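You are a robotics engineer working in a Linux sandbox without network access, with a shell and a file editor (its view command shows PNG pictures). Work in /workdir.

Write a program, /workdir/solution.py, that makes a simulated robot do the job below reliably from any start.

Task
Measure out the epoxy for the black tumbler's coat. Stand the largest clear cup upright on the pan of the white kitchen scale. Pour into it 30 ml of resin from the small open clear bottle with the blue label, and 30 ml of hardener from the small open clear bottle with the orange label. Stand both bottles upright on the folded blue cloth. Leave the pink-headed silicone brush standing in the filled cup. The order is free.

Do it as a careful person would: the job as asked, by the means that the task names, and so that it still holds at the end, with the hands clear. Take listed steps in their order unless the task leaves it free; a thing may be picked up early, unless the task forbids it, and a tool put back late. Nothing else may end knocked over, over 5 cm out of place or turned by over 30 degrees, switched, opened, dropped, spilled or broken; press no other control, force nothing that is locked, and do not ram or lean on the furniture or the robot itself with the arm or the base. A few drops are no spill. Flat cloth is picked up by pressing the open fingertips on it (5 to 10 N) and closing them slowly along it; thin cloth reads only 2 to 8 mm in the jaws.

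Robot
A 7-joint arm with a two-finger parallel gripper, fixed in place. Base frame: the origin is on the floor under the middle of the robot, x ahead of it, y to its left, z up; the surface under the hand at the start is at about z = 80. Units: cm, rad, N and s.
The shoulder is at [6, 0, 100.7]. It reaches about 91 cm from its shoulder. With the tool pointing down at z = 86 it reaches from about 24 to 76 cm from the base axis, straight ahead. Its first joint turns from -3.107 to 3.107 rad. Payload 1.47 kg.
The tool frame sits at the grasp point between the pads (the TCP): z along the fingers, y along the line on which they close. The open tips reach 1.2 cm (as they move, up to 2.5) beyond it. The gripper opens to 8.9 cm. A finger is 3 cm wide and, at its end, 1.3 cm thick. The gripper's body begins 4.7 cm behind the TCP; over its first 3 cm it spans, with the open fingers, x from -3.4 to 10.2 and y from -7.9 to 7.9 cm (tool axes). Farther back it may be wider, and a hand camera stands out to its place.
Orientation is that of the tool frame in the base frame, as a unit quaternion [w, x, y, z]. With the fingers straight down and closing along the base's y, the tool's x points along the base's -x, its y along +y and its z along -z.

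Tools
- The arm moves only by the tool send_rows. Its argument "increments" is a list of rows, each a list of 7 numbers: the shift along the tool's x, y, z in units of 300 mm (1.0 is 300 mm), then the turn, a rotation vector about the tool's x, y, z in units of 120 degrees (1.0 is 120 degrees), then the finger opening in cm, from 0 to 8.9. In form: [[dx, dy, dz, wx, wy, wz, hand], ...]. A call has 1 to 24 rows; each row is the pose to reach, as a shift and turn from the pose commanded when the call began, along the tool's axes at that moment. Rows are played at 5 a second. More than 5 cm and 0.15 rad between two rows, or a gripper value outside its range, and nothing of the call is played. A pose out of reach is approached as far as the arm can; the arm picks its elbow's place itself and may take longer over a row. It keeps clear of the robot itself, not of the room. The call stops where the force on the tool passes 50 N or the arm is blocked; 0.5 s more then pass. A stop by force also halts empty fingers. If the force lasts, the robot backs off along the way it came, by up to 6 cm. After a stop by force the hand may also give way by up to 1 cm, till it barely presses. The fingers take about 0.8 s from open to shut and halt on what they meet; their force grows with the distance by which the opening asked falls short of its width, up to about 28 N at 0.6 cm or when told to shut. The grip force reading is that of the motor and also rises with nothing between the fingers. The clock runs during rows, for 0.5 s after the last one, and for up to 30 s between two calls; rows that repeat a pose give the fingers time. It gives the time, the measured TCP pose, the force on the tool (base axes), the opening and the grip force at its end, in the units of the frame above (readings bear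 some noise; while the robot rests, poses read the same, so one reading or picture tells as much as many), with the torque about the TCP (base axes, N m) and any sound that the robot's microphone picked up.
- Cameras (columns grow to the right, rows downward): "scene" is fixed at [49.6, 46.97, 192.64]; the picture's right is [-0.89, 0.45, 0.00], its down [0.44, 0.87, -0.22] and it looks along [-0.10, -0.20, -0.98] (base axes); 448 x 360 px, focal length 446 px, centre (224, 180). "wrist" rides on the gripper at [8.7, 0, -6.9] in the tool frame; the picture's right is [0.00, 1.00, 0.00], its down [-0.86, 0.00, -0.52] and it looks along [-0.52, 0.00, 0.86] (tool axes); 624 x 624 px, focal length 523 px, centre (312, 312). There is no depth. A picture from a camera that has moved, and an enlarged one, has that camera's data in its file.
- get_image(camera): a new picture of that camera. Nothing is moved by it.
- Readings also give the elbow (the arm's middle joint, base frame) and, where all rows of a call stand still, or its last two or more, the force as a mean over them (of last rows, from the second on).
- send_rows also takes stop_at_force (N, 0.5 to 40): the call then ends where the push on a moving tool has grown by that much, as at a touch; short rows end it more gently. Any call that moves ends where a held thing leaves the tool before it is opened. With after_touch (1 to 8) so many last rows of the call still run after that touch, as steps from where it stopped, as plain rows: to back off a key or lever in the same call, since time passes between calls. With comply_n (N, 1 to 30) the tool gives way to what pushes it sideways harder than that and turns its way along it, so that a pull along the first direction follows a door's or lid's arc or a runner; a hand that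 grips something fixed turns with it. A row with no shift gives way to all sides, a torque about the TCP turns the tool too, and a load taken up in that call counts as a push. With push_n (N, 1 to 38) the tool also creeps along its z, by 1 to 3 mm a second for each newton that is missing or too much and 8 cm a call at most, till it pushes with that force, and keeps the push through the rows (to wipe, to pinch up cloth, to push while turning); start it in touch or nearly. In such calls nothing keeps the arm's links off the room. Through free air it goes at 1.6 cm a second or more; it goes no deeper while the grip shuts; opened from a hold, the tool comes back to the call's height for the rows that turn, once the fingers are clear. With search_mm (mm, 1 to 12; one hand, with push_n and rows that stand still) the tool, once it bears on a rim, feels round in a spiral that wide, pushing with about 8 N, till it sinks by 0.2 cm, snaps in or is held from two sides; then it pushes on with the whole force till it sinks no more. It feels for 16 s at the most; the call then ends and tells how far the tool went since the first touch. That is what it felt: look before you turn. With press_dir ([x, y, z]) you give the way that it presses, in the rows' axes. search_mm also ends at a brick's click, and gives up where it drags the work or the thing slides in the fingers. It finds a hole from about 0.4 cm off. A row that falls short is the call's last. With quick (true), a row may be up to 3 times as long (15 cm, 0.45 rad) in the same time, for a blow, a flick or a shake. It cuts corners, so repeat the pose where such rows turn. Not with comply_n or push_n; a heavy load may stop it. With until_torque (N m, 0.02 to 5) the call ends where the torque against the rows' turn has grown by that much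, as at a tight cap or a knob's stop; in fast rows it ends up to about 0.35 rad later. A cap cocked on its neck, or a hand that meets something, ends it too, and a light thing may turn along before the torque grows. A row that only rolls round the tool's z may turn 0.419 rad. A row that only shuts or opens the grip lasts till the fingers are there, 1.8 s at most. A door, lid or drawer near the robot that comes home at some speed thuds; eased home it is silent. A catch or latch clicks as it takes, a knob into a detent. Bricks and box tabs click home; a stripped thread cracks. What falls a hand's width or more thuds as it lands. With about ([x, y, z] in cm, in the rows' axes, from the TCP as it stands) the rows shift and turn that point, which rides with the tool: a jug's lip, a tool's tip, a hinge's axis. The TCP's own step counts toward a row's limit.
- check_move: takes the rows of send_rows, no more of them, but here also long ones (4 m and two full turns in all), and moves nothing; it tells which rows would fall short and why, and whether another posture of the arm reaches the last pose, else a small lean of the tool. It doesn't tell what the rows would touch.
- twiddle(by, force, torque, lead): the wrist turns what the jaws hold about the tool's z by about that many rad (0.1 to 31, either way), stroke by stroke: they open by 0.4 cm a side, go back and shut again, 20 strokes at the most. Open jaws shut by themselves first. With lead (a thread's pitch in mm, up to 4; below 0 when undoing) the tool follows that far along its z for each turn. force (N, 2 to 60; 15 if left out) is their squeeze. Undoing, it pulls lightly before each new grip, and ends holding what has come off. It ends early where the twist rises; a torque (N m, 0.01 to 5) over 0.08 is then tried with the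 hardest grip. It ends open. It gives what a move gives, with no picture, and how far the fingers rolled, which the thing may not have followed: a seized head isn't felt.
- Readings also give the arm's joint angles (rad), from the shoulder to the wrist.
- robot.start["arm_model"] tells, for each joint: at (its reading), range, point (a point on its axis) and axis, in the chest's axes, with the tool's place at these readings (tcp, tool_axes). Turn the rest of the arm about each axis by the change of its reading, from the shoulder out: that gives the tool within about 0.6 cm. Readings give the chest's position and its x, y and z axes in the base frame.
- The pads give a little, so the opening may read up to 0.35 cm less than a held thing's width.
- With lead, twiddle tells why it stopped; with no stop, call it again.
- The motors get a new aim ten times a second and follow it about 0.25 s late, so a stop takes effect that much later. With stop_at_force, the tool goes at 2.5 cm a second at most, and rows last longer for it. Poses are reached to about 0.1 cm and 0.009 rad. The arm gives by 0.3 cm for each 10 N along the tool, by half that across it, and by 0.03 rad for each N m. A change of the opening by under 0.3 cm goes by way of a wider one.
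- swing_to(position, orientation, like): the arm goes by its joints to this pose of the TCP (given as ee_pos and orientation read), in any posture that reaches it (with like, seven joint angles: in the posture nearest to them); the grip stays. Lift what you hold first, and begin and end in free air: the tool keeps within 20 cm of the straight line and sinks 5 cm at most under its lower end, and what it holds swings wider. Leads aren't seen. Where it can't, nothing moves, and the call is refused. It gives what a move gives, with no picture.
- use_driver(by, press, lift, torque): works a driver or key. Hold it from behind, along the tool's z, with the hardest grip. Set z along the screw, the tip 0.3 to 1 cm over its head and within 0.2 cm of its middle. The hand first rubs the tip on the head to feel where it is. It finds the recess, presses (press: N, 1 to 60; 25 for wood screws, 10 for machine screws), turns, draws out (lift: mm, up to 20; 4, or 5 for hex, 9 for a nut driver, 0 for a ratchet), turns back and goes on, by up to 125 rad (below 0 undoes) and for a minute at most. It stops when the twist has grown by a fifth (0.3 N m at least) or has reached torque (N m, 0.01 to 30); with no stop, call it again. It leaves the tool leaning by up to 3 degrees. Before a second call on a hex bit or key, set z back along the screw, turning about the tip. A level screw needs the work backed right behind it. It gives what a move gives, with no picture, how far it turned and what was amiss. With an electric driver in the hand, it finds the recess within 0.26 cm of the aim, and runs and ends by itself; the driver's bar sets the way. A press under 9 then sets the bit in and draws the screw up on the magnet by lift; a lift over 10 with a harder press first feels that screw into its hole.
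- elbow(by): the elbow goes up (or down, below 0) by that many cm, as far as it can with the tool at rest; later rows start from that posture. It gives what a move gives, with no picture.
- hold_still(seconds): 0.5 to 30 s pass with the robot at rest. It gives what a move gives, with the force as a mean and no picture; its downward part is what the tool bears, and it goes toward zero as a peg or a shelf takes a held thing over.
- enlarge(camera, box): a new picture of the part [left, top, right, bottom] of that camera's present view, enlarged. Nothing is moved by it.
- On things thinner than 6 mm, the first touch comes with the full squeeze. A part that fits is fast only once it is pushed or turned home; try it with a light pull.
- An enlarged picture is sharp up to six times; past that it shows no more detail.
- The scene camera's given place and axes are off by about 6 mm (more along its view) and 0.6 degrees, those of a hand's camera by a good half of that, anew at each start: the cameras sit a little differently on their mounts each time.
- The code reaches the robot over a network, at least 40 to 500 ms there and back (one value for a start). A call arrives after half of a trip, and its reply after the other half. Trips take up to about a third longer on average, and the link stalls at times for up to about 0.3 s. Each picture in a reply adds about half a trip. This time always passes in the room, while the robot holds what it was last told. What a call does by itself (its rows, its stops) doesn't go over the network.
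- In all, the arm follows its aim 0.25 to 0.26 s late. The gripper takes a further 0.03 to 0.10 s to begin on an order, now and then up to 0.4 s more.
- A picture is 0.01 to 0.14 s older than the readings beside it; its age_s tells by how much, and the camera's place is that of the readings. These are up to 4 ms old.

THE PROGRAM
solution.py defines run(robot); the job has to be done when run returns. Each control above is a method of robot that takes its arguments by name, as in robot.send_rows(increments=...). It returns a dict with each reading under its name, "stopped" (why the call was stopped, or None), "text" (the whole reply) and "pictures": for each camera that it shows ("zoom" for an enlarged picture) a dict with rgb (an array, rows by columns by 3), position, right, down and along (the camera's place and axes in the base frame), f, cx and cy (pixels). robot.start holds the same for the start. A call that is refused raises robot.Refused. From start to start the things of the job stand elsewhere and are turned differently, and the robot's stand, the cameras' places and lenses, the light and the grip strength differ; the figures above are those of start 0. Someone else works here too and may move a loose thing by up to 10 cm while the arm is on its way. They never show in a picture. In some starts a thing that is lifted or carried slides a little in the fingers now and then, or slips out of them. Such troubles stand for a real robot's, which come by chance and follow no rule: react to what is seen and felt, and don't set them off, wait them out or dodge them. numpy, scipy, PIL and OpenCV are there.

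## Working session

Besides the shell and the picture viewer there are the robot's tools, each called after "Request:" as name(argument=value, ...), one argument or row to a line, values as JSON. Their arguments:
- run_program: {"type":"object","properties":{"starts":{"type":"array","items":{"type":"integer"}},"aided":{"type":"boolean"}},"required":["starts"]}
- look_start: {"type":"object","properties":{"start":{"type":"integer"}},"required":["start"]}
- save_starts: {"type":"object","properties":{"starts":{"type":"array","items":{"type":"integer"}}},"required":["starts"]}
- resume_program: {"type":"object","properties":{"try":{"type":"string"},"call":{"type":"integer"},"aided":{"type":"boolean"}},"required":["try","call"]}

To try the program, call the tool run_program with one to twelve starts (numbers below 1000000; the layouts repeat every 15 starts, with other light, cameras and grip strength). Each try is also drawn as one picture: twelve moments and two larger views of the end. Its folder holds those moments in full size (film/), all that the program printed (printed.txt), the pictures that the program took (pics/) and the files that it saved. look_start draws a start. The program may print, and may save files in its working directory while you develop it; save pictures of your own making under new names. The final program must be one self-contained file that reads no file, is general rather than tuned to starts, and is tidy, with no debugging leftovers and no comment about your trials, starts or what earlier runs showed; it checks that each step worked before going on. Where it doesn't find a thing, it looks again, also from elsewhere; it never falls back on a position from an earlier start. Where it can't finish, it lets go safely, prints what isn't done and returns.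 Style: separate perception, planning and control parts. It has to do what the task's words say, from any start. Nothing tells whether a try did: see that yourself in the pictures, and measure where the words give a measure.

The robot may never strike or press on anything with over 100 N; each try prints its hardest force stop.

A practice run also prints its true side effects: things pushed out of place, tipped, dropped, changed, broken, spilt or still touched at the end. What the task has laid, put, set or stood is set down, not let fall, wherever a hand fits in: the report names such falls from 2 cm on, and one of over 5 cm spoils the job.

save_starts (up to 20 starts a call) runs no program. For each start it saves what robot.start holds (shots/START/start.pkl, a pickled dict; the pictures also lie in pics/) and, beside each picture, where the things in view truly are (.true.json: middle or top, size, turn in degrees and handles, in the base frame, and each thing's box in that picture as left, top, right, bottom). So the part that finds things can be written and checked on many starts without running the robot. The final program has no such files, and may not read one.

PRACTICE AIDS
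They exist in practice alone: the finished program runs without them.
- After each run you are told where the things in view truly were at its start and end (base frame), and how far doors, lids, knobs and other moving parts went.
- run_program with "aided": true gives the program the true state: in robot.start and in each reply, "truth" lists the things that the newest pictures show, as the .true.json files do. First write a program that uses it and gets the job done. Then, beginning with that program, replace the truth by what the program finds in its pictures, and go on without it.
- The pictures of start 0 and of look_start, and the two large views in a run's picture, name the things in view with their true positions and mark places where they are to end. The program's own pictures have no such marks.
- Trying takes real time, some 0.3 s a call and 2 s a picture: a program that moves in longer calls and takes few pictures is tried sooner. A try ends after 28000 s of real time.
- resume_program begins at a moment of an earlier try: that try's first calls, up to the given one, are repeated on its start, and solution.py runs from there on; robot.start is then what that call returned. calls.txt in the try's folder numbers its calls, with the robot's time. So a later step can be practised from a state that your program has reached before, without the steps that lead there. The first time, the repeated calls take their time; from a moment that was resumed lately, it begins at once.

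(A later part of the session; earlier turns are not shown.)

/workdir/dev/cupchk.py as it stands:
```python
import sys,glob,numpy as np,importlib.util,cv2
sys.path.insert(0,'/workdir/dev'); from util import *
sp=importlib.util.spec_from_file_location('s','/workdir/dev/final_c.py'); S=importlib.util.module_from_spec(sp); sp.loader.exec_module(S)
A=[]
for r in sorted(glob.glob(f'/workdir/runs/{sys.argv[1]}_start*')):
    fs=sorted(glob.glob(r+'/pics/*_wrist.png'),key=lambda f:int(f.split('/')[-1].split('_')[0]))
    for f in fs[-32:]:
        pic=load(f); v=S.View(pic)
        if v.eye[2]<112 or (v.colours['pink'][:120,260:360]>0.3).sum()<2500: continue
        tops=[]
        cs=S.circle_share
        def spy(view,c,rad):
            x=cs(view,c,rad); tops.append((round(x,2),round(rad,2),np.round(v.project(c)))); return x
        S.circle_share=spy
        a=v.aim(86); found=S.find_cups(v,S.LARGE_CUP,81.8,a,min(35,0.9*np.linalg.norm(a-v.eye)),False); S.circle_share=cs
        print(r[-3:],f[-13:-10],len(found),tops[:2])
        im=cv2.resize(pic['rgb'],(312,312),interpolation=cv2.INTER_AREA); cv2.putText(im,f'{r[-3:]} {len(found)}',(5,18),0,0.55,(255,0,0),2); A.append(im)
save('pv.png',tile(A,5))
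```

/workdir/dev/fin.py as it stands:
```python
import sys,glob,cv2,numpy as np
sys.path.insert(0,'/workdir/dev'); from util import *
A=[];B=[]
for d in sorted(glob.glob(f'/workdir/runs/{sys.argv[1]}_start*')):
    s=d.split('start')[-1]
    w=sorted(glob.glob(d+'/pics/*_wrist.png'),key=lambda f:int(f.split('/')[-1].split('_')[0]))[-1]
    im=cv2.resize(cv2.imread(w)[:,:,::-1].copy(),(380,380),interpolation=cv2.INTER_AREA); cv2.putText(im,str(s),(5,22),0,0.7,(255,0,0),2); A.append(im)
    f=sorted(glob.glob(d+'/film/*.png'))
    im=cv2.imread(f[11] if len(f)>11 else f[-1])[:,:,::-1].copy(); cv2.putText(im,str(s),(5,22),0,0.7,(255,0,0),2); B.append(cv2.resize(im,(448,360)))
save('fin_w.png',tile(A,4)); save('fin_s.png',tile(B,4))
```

Request:
run_program(
  starts=[702,703,704,705,706,707,708,709,710,711,712,713],
)

```text
start 702: the program ran to its end; ended at 411 s after 271 calls; force stops 0; side effects: none; picture: runs/059_start702/film.png
truly, at the start (base frame, cm): large mixing cup middle [47.9, 24.3, 84.5], turned 130.0 degrees; kitchen scale pan top [35.9, 35.9, 81.8], turned -45.0 degrees; fast resin bottle middle [18.7, 41.2, 86.9], turned -176.0 degrees; folded cleaning cloth middle [8.1, 57.1, 81.0], turned -61.0 degrees; fast hardener bottle middle [50.0, 9.8, 86.9], turned 143.0 degrees; silicone brush middle [53.5, 2.7, 80.5], turned -45.0 degrees; big cup top [47.9, 24.3, 80.4], turned 130.0 degrees; kitchen scale tare button middle [32.5, 24.7, 81.9], slid to -0.0 (shut 0.0, open 0.2); kitchen scale middle [34.6, 34.6, 80.9], turned -45.0 degrees
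truly, at the end (base frame, cm): large mixing cup middle [35.9, 36.1, 86.3], turned 141.0 degrees; kitchen scale pan top [35.9, 35.9, 81.8], turned -45.0 degrees; fast resin bottle middle [3.6, 58.5, 88.9], turned -145.0 degrees; folded cleaning cloth middle [8.1, 57.1, 81.0], turned -61.0 degrees; fast hardener bottle middle [12.9, 55.7, 88.9], turned -151.0 degrees; silicone brush middle [36.9, 34.1, 89.0], turned 24.0 degrees; big cup top [35.9, 36.1, 82.2], turned 141.0 degrees; kitchen scale tare button middle [32.5, 24.7, 81.9], slid to -0.0 (shut 0.0, open 0.2); kitchen scale middle [34.6, 34.6, 80.9], turned -45.0 degrees; turner switch middle [49.2, 63.9, 94.1], turned to -12.0 degrees (shut -12.0, open 12.0); mixing cup middle [31.5, 62.6, 83.3], turned -49.0 degrees; drive socket middle [52.8, 60.3, 89.6], turned to 0.0 degrees (shut 0.0, open 360.0); cup turner middle [57.7, 55.4, 86.9], turned -45.0 degrees; turner arm middle [64.0, 49.1, 89.6], turned 135.0 degrees; mixing cup middle [26.2, 69.3, 83.3], turned -63.0 degrees
truly, parts that move: kitchen scale tare button slides from 0 (shut) to 2 (open) mm: -0 at the start, -0 to -0 on the way, -0 at the end; turner switch turns from -12 (shut) to 12 (open) degrees: -12 at the start, -12 to -12 on the way, -12 at the end; drive socket turns from 0 (shut) to 360 (open) degrees: 0 at the start, 0 to 0 on the way, 0 at the end
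Poured: 31 g of resin, 31 g of hardener
Done.

start 703: the program ran to its end; ended at 450 s after 259 calls; force stops 0; side effects: none; picture: runs/059_start703/film.png
truly, at the start (base frame, cm): large mixing cup middle [58.5, 23.4, 84.5], turned 149.0 degrees; kitchen scale pan top [43.0, 28.9, 81.8], turned -45.0 degrees; fast resin bottle middle [35.8, 46.1, 86.9], turned -7.0 degrees; folded cleaning cloth middle [15.6, 49.4, 81.0], turned -136.0 degrees; fast hardener bottle middle [50.4, 4.1, 86.9], turned -4.0 degrees; silicone brush middle [60.6, -4.4, 80.5], turned -45.0 degrees; big cup top [58.5, 23.4, 80.4], turned 149.0 degrees; kitchen scale middle [41.7, 27.6, 80.9], turned -45.0 degrees; mixing cup middle [38.5, 55.5, 83.3], turned -48.0 degrees; kitchen scale tare button middle [39.5, 17.6, 81.9], slid to -0.0 (shut 0.0, open 0.2)
truly, at the end (base frame, cm): large mixing cup middle [42.9, 28.8, 86.3], turned 163.0 degrees; kitchen scale pan top [43.0, 28.9, 81.8], turned -45.0 degrees; fast resin bottle middle [10.8, 49.6, 88.9], turned 0.0 degrees; folded cleaning cloth middle [15.6, 49.4, 81.0], turned -136.0 degrees; fast hardener bottle middle [15.4, 44.5, 88.9], turned 69.0 degrees; silicone brush middle [43.3, 26.8, 89.0], turned 9.0 degrees; big cup top [42.9, 28.8, 82.2], turned 163.0 degrees; kitchen scale middle [41.7, 27.6, 80.9], turned -45.0 degrees; kitchen scale tare button middle [39.5, 17.6, 81.9], slid to -0.0 (shut 0.0, open 0.2); mixing cup middle [38.5, 55.5, 83.3], turned -48.0 degrees; cup turner middle [64.7, 48.3, 86.9], turned -45.0 degrees; turner arm middle [71.0, 42.1, 89.6], turned 135.0 degrees
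truly, parts that move: kitchen scale tare button slides from 0 (shut) to 2 (open) mm: -0 at the start, -0 to -0 on the way, -0 at the end; turner switch turns from -12 (shut) to 12 (open) degrees: -12 at the start, -12 to -12 on the way, -12 at the end; drive socket turns from 0 (shut) to 360 (open) degrees: 0 at the start, 0 to 0 on the way, 0 at the end
Poured: 31 g of resin, 31 g of hardener
Done.

start 704: the program ran to its end; ended at 558 s after 345 calls; force stops 0; side effects: none; picture: runs/059_start704/film.png
truly, at the start (base frame, cm): large mixing cup middle [61.0, 25.2, 84.5], turned -171.0 degrees; kitchen scale pan top [39.5, 39.5, 81.8], turned -45.0 degrees; fast resin bottle middle [25.3, 46.8, 86.9], turned 177.0 degrees; folded cleaning cloth middle [11.5, 62.1, 81.0], turned -14.0 degrees; fast hardener bottle middle [49.9, 17.3, 86.9], turned -97.0 degrees; silicone brush middle [57.1, 6.2, 80.5], turned -45.0 degrees; big cup top [61.0, 25.2, 80.4], turned -171.0 degrees; kitchen scale tare button middle [36.0, 28.2, 81.9], slid to -0.0 (shut 0.0, open 0.2); kitchen scale middle [38.2, 38.2, 80.9], turned -45.0 degrees
truly, at the end (base frame, cm): large mixing cup middle [39.4, 39.4, 86.3], turned -137.0 degrees; kitchen scale pan top [39.5, 39.5, 81.8], turned -45.0 degrees; fast resin bottle middle [8.9, 66.1, 88.9], turned -161.0 degrees; folded cleaning cloth middle [11.5, 62.1, 81.0], turned -14.0 degrees; fast hardener bottle middle [13.7, 58.3, 88.9], turned -33.0 degrees; silicone brush middle [40.5, 37.6, 89.0], turned -159.0 degrees; big cup top [39.4, 39.4, 82.2], turned -137.0 degrees; kitchen scale tare button middle [36.0, 28.2, 81.9], slid to -0.0 (shut 0.0, open 0.2); kitchen scale middle [38.2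, 38.2, 80.9], turned -45.0 degrees; turner switch middle [52.7, 67.4, 94.1], turned to -12.0 degrees (shut -12.0, open 12.0); mixing cup middle [35.0, 66.1, 83.3], turned -49.0 degrees; drive socket middle [56.3, 63.9, 89.6], turned to 0.0 degrees (shut 0.0, open 360.0); cup turner middle [61.2, 58.9, 86.9], turned -45.0 degrees; turner arm middle [67.5, 52.7, 89.6], turned 135.0 degrees; mixing cup middle [29.7, 72.8, 83.3], turned -63.0 degrees
truly, parts that move: kitchen scale tare button slides from 0 (shut) to 2 (open) mm: -0 at the start, -0 to -0 on the way, -0 at the end; turner switch turns from -12 (shut) to 12 (open) degrees: -12 at the start, -12 to -12 on the way, -12 at the end; drive socket turns from 0 (shut) to 360 (open) degrees: 0 at the start, 0 to 0 on the way, 0 at the end
Setback: stopped in row 12: the held thing left the tool; the commanded pose is now the measured one
Setback: the brush does not jut out over an edge
Poured: 31 g of resin, 31 g of hardener
Done.

start 705: the program ran to its end; ended at 380 s after 253 calls; force stops 0; side effects: none; picture: runs/059_start705/film.png
truly, at the start (base frame, cm): large mixing cup middle [67.7, 19.2, 84.5], turned -126.0 degrees; kitchen scale pan top [50.0, 35.9, 81.8], turned -45.0 degrees; fast resin bottle middle [27.8, 40.7, 86.9], turned -146.0 degrees; folded cleaning cloth middle [21.0, 57.5, 81.0], turned -122.0 degrees; fast hardener bottle middle [64.3, 29.4, 86.9], turned -47.0 degrees; silicone brush middle [67.7, 2.7, 80.5], turned -45.0 degrees; big cup top [67.7, 19.2, 80.4], turned -126.0 degrees; kitchen scale tare button middle [46.6, 24.7, 81.9], slid to -0.0 (shut 0.0, open 0.2); kitchen scale middle [48.8, 34.7, 80.9], turned -45.0 degrees
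truly, at the end (base frame, cm): large mixing cup middle [50.4, 35.8, 86.3], turned -104.0 degrees; kitchen scale pan top [50.0, 35.9, 81.8], turned -45.0 degrees; fast resin bottle middle [17.8, 59.9, 88.9], turned -130.0 degrees; folded cleaning cloth middle [21.0, 57.5, 81.0], turned -122.0 degrees; fast hardener bottle middle [22.0, 52.9, 88.9], turned -1.0 degrees; silicone brush middle [50.9, 33.9, 88.9], turned 24.0 degrees; big cup top [50.4, 35.8, 82.2], turned -104.0 degrees; kitchen scale middle [48.8, 34.7, 80.9], turned -45.0 degrees; kitchen scale tare button middle [46.6, 24.7, 81.9], slid to -0.0 (shut 0.0, open 0.2); mixing cup middle [45.6, 62.6, 83.3], turned -48.0 degrees; drive socket middle [66.9, 60.4, 89.6], turned to 0.0 degrees (shut 0.0, open 360.0); cup turner middle [71.8, 55.4, 86.9], turned -45.0 degrees; turner arm middle [78.1, 49.2, 89.6], turned 135.0 degrees; mixing cup middle [40.3, 69.3, 83.3], turned -63.0 degrees
truly, parts that move: kitchen scale tare button slides from 0 (shut) to 2 (open) mm: -0 at the start, -0 to -0 on the way, -0 at the end; drive socket turns from 0 (shut) to 360 (open) degrees: 0 at the start, 0 to 0 on the way, 0 at the end
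Poured: 31 g of resin, 30 g of hardener
Done.

start 706: the program ran to its end; ended at 423 s after 263 calls; force stops 0; side effects: none; picture: runs/059_start706/film.png
truly, at the start (base frame, cm): large mixing cup middle [70.4, 16.4, 84.5], turned -97.0 degrees; kitchen scale pan top [46.5, 32.4, 81.8], turned -45.0 degrees; fast resin bottle middle [28.5, 35.9, 86.9], turned -128.0 degrees; folded cleaning cloth middle [18.0, 56.1, 81.0], turned -158.0 degrees; fast hardener bottle middle [56.5, 12.3, 86.9], turned -133.0 degrees; silicone brush middle [64.1, -0.8, 80.5], turned -45.0 degrees; big cup top [70.4, 16.4, 80.4], turned -97.0 degrees; mixing cup middle [42.0, 59.1, 83.3], turned -48.0 degrees; kitchen scale middle [45.2, 31.1, 80.9], turned -45.0 degrees; mixing cup middle [36.7, 65.8, 83.3], turned -63.0 degrees
truly, at the end (base frame, cm): large mixing cup middle [46.6, 32.4, 86.3], turned -70.0 degrees; kitchen scale pan top [46.5, 32.4, 81.8], turned -45.0 degrees; fast resin bottle middle [13.6, 57.9, 88.9], turned -103.0 degrees; folded cleaning cloth middle [18.0, 56.1, 81.0], turned -158.0 degrees; fast hardener bottle middle [22.6, 54.1, 88.9], turned -72.0 degrees; silicone brush middle [47.3, 30.6, 88.9], turned 12.0 degrees; big cup top [46.6, 32.4, 82.2], turned -70.0 degrees; kitchen scale middle [45.2, 31.1, 80.9], turned -45.0 degrees; kitchen scale tare button middle [43.1, 21.2, 81.9], slid to -0.0 (shut 0.0, open 0.2); mixing cup middle [42.0, 59.1, 83.3], turned -48.0 degrees; turner switch middle [59.8, 60.4, 94.1], turned to -12.0 degrees (shut -12.0, open 12.0); drive socket middle [63.4, 56.8, 89.6], turned to 0.0 degrees (shut 0.0, open 360.0); cup turner middle [68.3, 51.9, 86.9], turned -45.0 degrees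; turner arm middle [74.6, 45.6, 89.6], turned 135.0 degrees; mixing cup middle [36.7, 65.8, 83.3], turned -63.0 degrees
truly, parts that move: turner switch turns from -12 (shut) to 12 (open) degrees: -12 at the start, -12 to -12 on the way, -12 at the end; drive socket turns from 0 (shut) to 360 (open) degrees: 0 at the start, 0 to 0 on the way, 0 at the end; kitchen scale tare button slides from 0 (shut) to 2 (open) mm: -0 at the start, -0 to -0 on the way, -0 at the end
Poured: 31 g of resin, 30 g of hardener
Done.

start 707: the program ran to its end; ended at 391 s after 262 calls; force stops 0; side effects: none; picture: runs/059_start707/film.png
truly, at the start (base frame, cm): large mixing cup middle [59.6, 10.4, 84.5], turned -139.0 degrees; kitchen scale pan top [46.5, 32.4, 81.8], turned -45.0 degrees; fast resin bottle middle [36.5, 48.2, 86.9], turned 18.0 degrees; folded cleaning cloth middle [16.6, 55.1, 81.0], turned 65.0 degrees; fast hardener bottle middle [51.8, 16.2, 86.9], turned 154.0 degrees; silicone brush middle [64.1, -0.8, 80.5], turned -45.0 degrees
truly, at the end (base frame, cm): large mixing cup middle [46.8, 32.5, 86.3], turned -112.0 degrees; kitchen scale pan top [46.5, 32.4, 81.8], turned -45.0 degrees; fast resin bottle middle [13.2, 57.0, 88.9], turned 43.0 degrees; folded cleaning cloth middle [16.6, 55.1, 81.0], turned 65.0 degrees; fast hardener bottle middle [18.2, 50.5, 88.9], turned -149.0 degrees; silicone brush middle [47.4, 30.6, 89.0], turned 11.0 degrees; big cup top [46.8, 32.5, 82.2], turned -112.0 degrees; kitchen scale middle [45.2, 31.1, 80.9], turned -45.0 degrees; kitchen scale tare button middle [43.1, 21.2, 81.9], slid to -0.0 (shut 0.0, open 0.2); mixing cup middle [42.0, 59.1, 83.3], turned -48.0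 degrees; drive socket middle [63.4, 56.8, 89.6], turned to 0.0 degrees (shut 0.0, open 360.0); cup turner middle [68.3, 51.9, 86.9], turned -45.0 degrees; turner arm middle [74.6, 45.6, 89.6], turned 135.0 degrees
truly, parts that move: drive socket turns from 0 (shut) to 360 (open) degrees: 0 at the start, 0 to 0 on the way, 0 at the end; kitchen scale tare button slides from 0 (shut) to 2 (open) mm: -0 at the start, -0 to -0 on the way, -0 at the end; turner switch turns from -12 (shut) to 12 (open) degrees: -12 at the start, -12 to -12 on the way, -12 at the end
Poured: 31 g of resin, 30 g of hardener
Done.

start 708: the program ran to its end; ended at 386 s after 254 calls; force stops 0; side effects: none; picture: runs/059_start708/film.png
truly, at the start (base frame, cm): large mixing cup middle [55.4, 24.0, 84.5], turned -67.0 degrees; kitchen scale pan top [46.5, 39.5, 81.8], turned -45.0 degrees; fast resin bottle middle [39.1, 52.4, 86.9], turned 12.0 degrees; folded cleaning cloth middle [18.9, 59.1, 81.0], turned -170.0 degrees; fast hardener bottle middle [60.3, 11.8, 86.9], turned 82.0 degrees; silicone brush middle [64.1, 6.2, 80.5], turned -45.0 degrees; big cup top [55.4, 24.0, 80.4], turned -67.0 degrees
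truly, at the end (base frame, cm): large mixing cup middle [46.3, 39.7, 86.3], turned -38.0 degrees; kitchen scale pan top [46.5, 39.5, 81.8], turned -45.0 degrees; fast resin bottle middle [15.0, 62.0, 88.9], turned 37.0 degrees; folded cleaning cloth middle [18.9, 59.1, 81.0], turned -170.0 degrees; fast hardener bottle middle [22.9, 56.3, 88.9], turned 143.0 degrees; silicone brush middle [47.3, 37.9, 89.0], turned 17.0 degrees; big cup top [46.3, 39.7, 82.2], turned -38.0 degrees; kitchen scale middle [45.2, 38.2, 80.9], turned -45.0 degrees; kitchen scale tare button middle [43.1, 28.2, 81.9], slid to -0.0 (shut 0.0, open 0.2); mixing cup middle [42.0, 66.1, 83.3], turned -48.0 degrees; cup turner middle [68.3, 58.9, 86.9], turned -45.0 degrees; mixing cup middle [36.7, 72.8, 83.3], turned -63.0 degrees
truly, parts that move: kitchen scale tare button slides from 0 (shut) to 2 (open) mm: -0 at the start, -0 to -0 on the way, -0 at the end; turner switch turns from -12 (shut) to 12 (open) degrees: -12 at the start, -12 to -12 on the way, -12 at the end; drive socket turns from 0 (shut) to 360 (open) degrees: 0 at the start, 0 to 0 on the way, 0 at the end
Poured: 31 g of resin, 30 g of hardener
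Done.

start 709: the program ran to its end; ended at 435 s after 254 calls; force stops 0; side effects: none; picture: runs/059_start709/film.png
truly, at the start (base frame, cm): large mixing cup middle [80.3, 16.7, 84.5], turned 25.0 degrees; kitchen scale pan top [46.5, 39.5, 81.8], turned -45.0 degrees; fast resin bottle middle [30.5, 47.9, 86.9], turned 94.0 degrees; folded cleaning cloth middle [18.1, 61.5, 81.0], turned 142.0 degrees; fast hardener bottle middle [58.6, 25.8, 86.9], turned -71.0 degrees; silicone brush middle [64.1, 6.2, 80.5], turned -45.0 degrees; big cup top [80.3, 16.7, 80.4], turned 25.0 degrees; kitchen scale tare button middle [43.1, 28.2, 81.9], slid to -0.0 (shut 0.0, open 0.2)
truly, at the end (base frame, cm): large mixing cup middle [46.7, 39.5, 86.3], turned 55.0 degrees; kitchen scale pan top [46.5, 39.5, 81.8], turned -45.0 degrees; fast resin bottle middle [13.4, 60.9, 88.9], turned 114.0 degrees; folded cleaning cloth middle [18.1, 61.5, 81.0], turned 142.0 degrees; fast hardener bottle middle [18.8, 56.7, 88.9], turned -10.0 degrees; silicone brush middle [47.4, 37.6, 89.0], turned 18.0 degrees; big cup top [46.7, 39.5, 82.2], turned 55.0 degrees; kitchen scale tare button middle [43.1, 28.2, 81.9], slid to -0.0 (shut 0.0, open 0.2); kitchen scale middle [45.2, 38.2, 80.9], turned -45.0 degrees; turner switch middle [59.8, 67.4, 94.1], turned to -12.0 degrees (shut -12.0, open 12.0); mixing cup middle [42.0, 66.1, 83.3], turned -48.0 degrees; drive socket middle [63.4, 63.9, 89.6], turned to 0.0 degrees (shut 0.0, open 360.0); cup turner middle [68.3, 58.9, 86.9], turned -45.0 degrees; turner arm middle [74.6, 52.7, 89.6], turned 135.0 degrees; mixing cup middle [36.7, 72.8, 83.3], turned -63.0 degrees
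truly, parts that move: kitchen scale tare button slides from 0 (shut) to 2 (open) mm: -0 at the start, -0 to -0 on the way, -0 at the end; turner switch turns from -12 (shut) to 12 (open) degrees: -12 at the start, -12 to -12 on the way, -12 at the end; drive socket turns from 0 (shut) to 360 (open) degrees: 0 at the start, 0 to 0 on the way, 0 at the end
Poured: 31 g of resin, 31 g of hardener
Done.

start 710: the program ran to its end; ended at 418 s after 269 calls; force stops 0; side effects: none; picture: runs/059_start710/film.png
truly, at the start (base frame, cm): large mixing cup middle [73.8, -5.3, 84.5], turned 6.0 degrees; kitchen scale pan top [43.0, 28.9, 81.8], turned -45.0 degrees; fast resin bottle middle [27.3, 39.3, 86.9], turned -116.0 degrees; folded cleaning cloth middle [14.0, 50.8, 81.0], turned 45.0 degrees; fast hardener bottle middle [55.2, 8.4, 86.9], turned 54.0 degrees; silicone brush middle [60.6, -4.4, 80.5], turned -45.0 degrees; kitchen scale tare button middle [39.5, 17.6, 81.9], slid to -0.0 (shut 0.0, open 0.2); kitchen scale middle [41.7, 27.6, 80.9], turned -45.0 degrees
truly, at the end (base frame, cm): large mixing cup middle [43.6, 29.3, 86.3], turned 40.0 degrees; kitchen scale pan top [43.0, 28.9, 81.8], turned -45.0 degrees; fast resin bottle middle [11.4, 53.4, 88.9], turned -94.0 degrees; folded cleaning cloth middle [14.0, 50.8, 81.0], turned 45.0 degrees; fast hardener bottle middle [16.4, 48.2, 88.9], turned 122.0 degrees; silicone brush middle [44.1, 27.4, 88.9], turned 18.0 degrees; big cup top [43.6, 29.3, 82.2], turned 40.0 degrees; kitchen scale middle [41.7, 27.6, 80.9], turned -45.0 degrees; kitchen scale tare button middle [39.5, 17.6, 81.9], slid to -0.0 (shut 0.0, open 0.2); turner switch middle [56.2,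 56.8, 94.1], turned to -12.0 degrees (shut -12.0, open 12.0); mixing cup middle [38.5, 55.5, 83.3], turned -48.0 degrees; drive socket middle [59.9, 53.3, 89.6], turned to 0.0 degrees (shut 0.0, open 360.0); cup turner middle [64.7, 48.3, 86.9], turned -45.0 degrees; turner arm middle [71.0, 42.1, 89.6], turned 135.0 degrees; mixing cup middle [33.2, 62.2, 83.3], turned -63.0 degrees
truly, parts that move: kitchen scale tare button slides from 0 (shut) to 2 (open) mm: -0 at the start, -0 to -0 on the way, -0 at the end; turner switch turns from -12 (shut) to 12 (open) degrees: -12 at the start, -12 to -12 on the way, -12 at the end; drive socket turns from 0 (shut) to 360 (open) degrees: 0 at the start, 0 to 0 on the way, 0 at the end
Poured: 31 g of resin, 30 g of hardener
Done.

start 711: the program ran to its end; ended at 421 s after 280 calls; force stops 0; side effects: none; picture: runs/059_start711/film.png
truly, at the start (base frame, cm): large mixing cup middle [60.3, 16.1, 84.5], turned -69.0 degrees; kitchen scale pan top [43.0, 28.8, 81.8], turned -45.0 degrees; fast resin bottle middle [22.1, 35.5, 86.9], turned 171.0 degrees; folded cleaning cloth middle [11.2, 50.0, 81.0], turned -42.0 degrees; fast hardener bottle middle [72.1, 7.1, 86.9], turned -75.0 degrees; silicone brush middle [60.6, -4.4, 80.5], turned -45.0 degrees; big cup top [60.3, 16.1, 80.4], turned -69.0 degrees; kitchen scale tare button middle [39.5, 17.6, 81.9], slid to -0.0 (shut 0.0, open 0.2)
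truly, at the end (base frame, cm): large mixing cup middle [43.1, 29.8, 86.3], turned -38.0 degrees; kitchen scale pan top [43.0, 28.8, 81.8], turned -45.0 degrees; fast resin bottle middle [11.2, 54.8, 88.9], turned -171.0 degrees; folded cleaning cloth middle [11.2, 50.0, 81.0], turned -42.0 degrees; fast hardener bottle middle [14.0, 47.2, 88.9], turned -15.0 degrees; silicone brush middle [43.7, 27.8, 89.0], turned 11.0 degrees; big cup top [43.1, 29.8, 82.2], turned -38.0 degrees; kitchen scale middle [41.7, 27.6, 80.9], turned -45.0 degrees; kitchen scale tare button middle [39.5, 17.6, 81.9], slid to -0.0 (shut 0.0, open 0.2); mixing cup middle [38.5, 55.5, 83.3], turned -49.0 degrees; turner switch middle [56.3, 56.8, 94.1], turned to -12.0 degrees (shut -12.0, open 12.0); drive socket middle [59.9, 53.3, 89.6], turned to 0.0 degrees (shut 0.0, open 360.0); cup turner middle [64.8, 48.3, 86.9], turned -45.0 degrees; turner arm middle [71.1, 42.1, 89.6], turned 135.0 degrees; mixing cup middle [33.2, 62.2, 83.3], turned -63.0 degrees
truly, parts that move: kitchen scale tare button slides from 0 (shut) to 2 (open) mm: -0 at the start, -0 to -0 on the way, -0 at the end; turner switch turns from -12 (shut) to 12 (open) degrees: -12 at the start, -12 to -12 on the way, -12 at the end; drive socket turns from 0 (shut) to 360 (open) degrees: 0 at the start, 0 to 0 on the way, 0 at the end
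Poured: 31 g of resin, 31 g of hardener
Done.

start 712: the program ran to its end; ended at 388 s after 266 calls; force stops 0; side effects: none; picture: runs/059_start712/film.png
truly, at the start (base frame, cm): large mixing cup middle [60.1, 21.8, 84.5], turned 99.0 degrees; kitchen scale pan top [43.0, 35.9, 81.8], turned -45.0 degrees; fast resin bottle middle [21.8, 42.8, 86.9], turned -21.0 degrees; folded cleaning cloth middle [16.2, 58.7, 81.0], turned -45.0 degrees; fast hardener bottle middle [70.7, 10.9, 86.9], turned -28.0 degrees; silicone brush middle [60.6, 2.7, 80.5], turned -45.0 degrees; big cup top [60.1, 21.8, 80.4], turned 99.0 degrees; kitchen scale middle [41.7, 34.7, 80.9], turned -45.0 degrees; kitchen scale tare button middle [39.5, 24.7, 81.9], slid to -0.0 (shut 0.0, open 0.2)
truly, at the end (base frame, cm): large mixing cup middle [43.3, 35.9, 86.3], turned 120.0 degrees; kitchen scale pan top [43.0, 35.9, 81.8], turned -45.0 degrees; fast resin bottle middle [11.2, 58.9, 88.9], turned -6.0 degrees; folded cleaning cloth middle [16.2, 58.7, 81.0], turned -45.0 degrees; fast hardener bottle middle [16.3, 53.5, 88.9], turned 42.0 degrees; silicone brush middle [44.1, 34.0, 89.0], turned 15.0 degrees; big cup top [43.3, 35.9, 82.2], turned 120.0 degrees; kitchen scale tare button middle [39.5, 24.7, 81.9], slid to -0.0 (shut 0.0, open 0.2); kitchen scale middle [41.7, 34.7, 80.9], turned -45.0 degrees; turner switch middle [56.2, 63.9, 94.1], turned to -12.0 degrees (shut -12.0, open 12.0); mixing cup middle [38.5, 62.6, 83.3], turned -48.0 degrees; drive socket middle [59.9, 60.4, 89.6], turned to 0.0 degrees (shut 0.0, open 360.0); cup turner middle [64.7, 55.4, 86.9], turned -45.0 degrees; turner arm middle [71.0, 49.2, 89.6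], turned 135.0 degrees; mixing cup middle [33.2, 69.3, 83.3], turned -63.0 degrees
truly, parts that move: kitchen scale tare button slides from 0 (shut) to 2 (open) mm: -0 at the start, -0 to -0 on the way, -0 at the end; turner switch turns from -12 (shut) to 12 (open) degrees: -12 at the start, -12 to -12 on the way, -12 at the end; drive socket turns from 0 (shut) to 360 (open) degrees: 0 at the start, 0 to 0 on the way, 0 at the end
Poured: 31 g of resin, 31 g of hardener
Done.

start 713: the program ran to its end; ended at 510 s after 308 calls; force stops 0; side effects: none; picture: runs/059_start713/film.png
truly, at the start (base frame, cm): large mixing cup middle [75.8, 17.7, 84.5], turned 151.0 degrees; kitchen scale pan top [46.5, 39.5, 81.8], turned -45.0 degrees; fast resin bottle middle [40.6, 54.8, 86.9], turned 115.0 degrees; folded cleaning cloth middle [20.6, 59.3, 81.0], turned 115.0 degrees; fast hardener bottle middle [48.8, 20.0, 86.9], turned -36.0 degrees; silicone brush middle [64.1, 6.2, 80.5], turned -45.0 degrees; big cup top [75.8, 17.7, 80.4], turned 151.0 degrees; kitchen scale tare button middle [43.1, 28.2, 81.9], slid to -0.0 (shut 0.0, open 0.2); kitchen scale middle [45.2, 38.2, 80.9], turned -45.0 degrees
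truly, at the end (base frame, cm): large mixing cup middle [47.2, 39.4, 86.3], turned 168.0 degrees; kitchen scale pan top [46.5, 39.5, 81.8], turned -45.0 degrees; fast resin bottle middle [16.4, 61.1, 88.9], turned 137.0 degrees; folded cleaning cloth middle [20.6, 59.3, 81.0], turned 115.0 degrees; fast hardener bottle middle [25.0, 57.6, 88.9], turned 11.0 degrees; silicone brush middle [47.9, 37.4, 89.0], turned 18.0 degrees; big cup top [47.2, 39.4, 82.2], turned 168.0 degrees; kitchen scale tare button middle [43.1, 28.2, 81.9], slid to -0.0 (shut 0.0, open 0.2); kitchen scale middle [45.2, 38.2, 80.9], turned -45.0 degrees; turner switch middle [59.8, 67.4, 94.1], turned to -12.0 degrees (shut -12.0, open 12.0); mixing cup middle [42.0, 66.1, 83.3], turned -48.0 degrees; drive socket middle [63.4, 63.9, 89.6], turned to 0.0 degrees (shut 0.0, open 360.0); cup turner middle [68.3, 58.9, 86.9], turned -45.0 degrees; turner arm middle [74.6, 52.7, 89.6], turned 135.0 degrees; mixing cup middle [36.7, 72.8, 83.3], turned -63.0 degrees
truly, parts that move: kitchen scale tare button slides from 0 (shut) to 2 (open) mm: -0 at the start, -0 to -0 on the way, -0 at the end; turner switch turns from -12 (shut) to 12 (open) degrees: -12 at the start, -12 to -12 on the way, -12 at the end; drive socket turns from 0 (shut) to 360 (open) degrees: 0 at the start, 0 to 0 on the way, 0 at the end
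Setback: the cup is not where it was
Poured: 31 g of resin, 30 g of hardener
Done.
```

```bash
cd /workdir; md5sum solution.py dev/final_d.py; python3 dev/fin.py 059; awk '{printf "%s:%s ", $1, substr($4,1,4)}' runs/059_start713/calls.txt | fold -w 200; echo; python3 dev/cupchk.py 059
```

```text
ee232c1b10186854f30bd8e81abab71d  solution.py
ee232c1b10186854f30bd8e81abab71d  dev/final_d.py
1:swin 2:get_ 3:swin 4:get_ 5:swin 6:get_ 7:swin 8:get_ 9:swin 10:elbo 11:get_ 12:send 13:elbo 14:get_ 15:swin 16:elbo 17:get_ 18:send 19:get_ 20:swin 21:elbo 22:get_ 23:swin 24:elbo 25:get_ 26:swin 2
7:get_ 28:swin 29:elbo 30:get_ 31:swin 32:elbo 33:get_ 34:elbo 35:chec 36:elbo 37:send 38:get_ 39:send 40:send 41:get_ 42:send 43:get_ 44:send 45:chec 46:send 47:swin 48:elbo 49:send 50:get_ 51:swin 5
2:elbo 53:get_ 54:swin 55:get_ 56:chec 57:send 58:get_ 59:send 60:get_ 61:send 62:send 63:get_ 64:send 65:send 66:send 67:send 68:chec 69:send 70:send 71:get_ 72:chec 73:send 74:send 75:send 76:send 7
7:send 78:send 79:send 80:swin 81:elbo 82:send 83:get_ 84:swin 85:get_ 86:swin 87:elbo 88:get_ 89:swin 90:get_ 91:chec 92:send 93:get_ 94:send 95:get_ 96:send 97:send 98:get_ 99:send 100:send 101:get_
 102:send 103:chec 104:send 105:chec 106:send 107:send 108:get_ 109:send 110:send 111:send 112:get_ 113:send 114:chec 115:send 116:get_ 117:hold 118:get_ 119:chec 120:send 121:get_ 122:hold 123:get_ 1
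24:chec 125:send 126:get_ 127:hold 128:get_ 129:chec 130:send 131:get_ 132:hold 133:get_ 134:chec 135:send 136:get_ 137:hold 138:get_ 139:chec 140:send 141:get_ 142:hold 143:get_ 144:chec 145:send 146
:get_ 147:hold 148:get_ 149:chec 150:send 151:get_ 152:hold 153:get_ 154:chec 155:send 156:get_ 157:hold 158:get_ 159:chec 160:send 161:get_ 162:hold 163:get_ 164:chec 165:send 166:get_ 167:hold 168:g
et_ 169:chec 170:send 171:get_ 172:hold 173:get_ 174:hold 175:get_ 176:send 177:get_ 178:send 179:chec 180:send 181:get_ 182:send 183:send 184:send 185:send 186:send 187:swin 188:send 189:get_ 190:swi
n 191:get_ 192:swin 193:elbo 194:get_ 195:swin 196:elbo 197:get_ 198:chec 199:send 200:elbo 201:get_ 202:send 203:send 204:get_ 205:send 206:get_ 207:send 208:send 209:send 210:get_ 211:send 212:send 
213:elbo 214:chec 215:elbo 216:send 217:send 218:get_ 219:send 220:send 221:send 222:get_ 223:send 224:chec 225:send 226:get_ 227:hold 228:get_ 229:chec 230:send 231:get_ 232:hold 233:get_ 234:chec 23
5:send 236:get_ 237:hold 238:get_ 239:chec 240:send 241:get_ 242:hold 243:get_ 244:chec 245:send 246:get_ 247:hold 248:get_ 249:send 250:get_ 251:send 252:chec 253:send 254:get_ 255:send 256:send 257:
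send 258:send 259:send 260:swin 261:send 262:get_ 263:swin 264:elbo 265:get_ 266:swin 267:get_ 268:chec 269:send 270:elbo 271:get_ 272:send 273:get_ 274:send 275:send 276:get_ 277:send 278:send 279:se
nd 280:get_ 281:chec 282:send 283:send 284:chec 285:send 286:get_ 287:send 288:send 289:get_ 290:send 291:send 292:send 293:send 294:send 295:swin 296:send 297:get_ 298:swin 299:elbo 300:get_ 301:swin
 302:get_ 303:swin 304:get_ 305:swin 306:get_ 
702 289 1 [(1.0, np.float64(4.22), array([184., 205.])), (0.25, np.float64(4.0), array([110., 340.]))]
702 291 1 [(0.97, np.float64(4.22), array([312., 123.])), (0.22, np.float64(4.18), array([192., 244.]))]
703 274 1 [(0.94, np.float64(4.12), array([184., 203.])), (0.19, np.float64(4.29), array([139., 350.]))]
703 277 1 [(0.94, np.float64(4.09), array([302., 129.])), (0.42, np.float64(4.25), array([189., 258.]))]
704 367 1 [(0.94, np.float64(4.21), array([184., 198.])), (0.19, np.float64(4.16), array([113., 331.]))]
705 266 1 [(0.97, np.float64(4.19), array([180., 200.])), (0.17, np.float64(4.07), array([134., 349.]))]
705 269 1 [(0.89, np.float64(4.19), array([307., 119.])), (0.19, np.float64(4.11), array([190., 257.]))]
706 278 1 [(1.0, np.float64(4.17), array([182., 206.])), (0.31, np.float64(4.01), array([137., 354.]))]
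706 280 1 [(0.94, np.float64(4.17), array([314., 126.])), (0.44, np.float64(4.23), array([191., 254.]))]
707 275 1 [(0.97, np.float64(4.17), array([190., 200.])), (0.28, np.float64(4.04), array([139., 348.]))]
707 277 1 [(0.92, np.float64(4.15), array([317., 131.])), (0.17, np.float64(4.07), array([205., 272.]))]
708 267 1 [(1.0, np.float64(4.22), array([191., 205.])), (0.14, np.float64(4.05), array([123., 346.]))]
708 270 1 [(0.94, np.float64(4.21), array([315., 124.])), (0.28, np.float64(4.03), array([205., 257.]))]
709 272 1 [(0.97, np.float64(4.21), array([171., 200.])), (0.19, np.float64(4.09), array([105., 343.]))]
709 274 1 [(0.97, np.float64(4.2), array([302., 127.])), (0.11, np.float64(4.0), array([192., 260.]))]
711 294 1 [(0.97, np.float64(4.17), array([178., 208.])), (0.25, np.float64(4.13), array([131., 364.]))]
711 296 1 [(0.83, np.float64(4.19), array([304., 143.])), (0.5, np.float64(4.12), array([184., 288.]))]
712 279 1 [(0.97, np.float64(4.06), array([184., 200.])), (0.17, np.float64(4.13), array([118., 339.]))]
712 283 1 [(0.97, np.float64(4.03), array([311., 133.])), (0.31, np.float64(3.98), array([208., 256.]))]
713 329 1 [(0.94, np.float64(4.25), array([192., 206.])), (0.25, np.float64(4.03), array([121., 345.]))]
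713 332 1 [(0.72, np.float64(4.26), array([320., 119.])), (0.19, np.float64(4.19), array([201., 251.]))]
```

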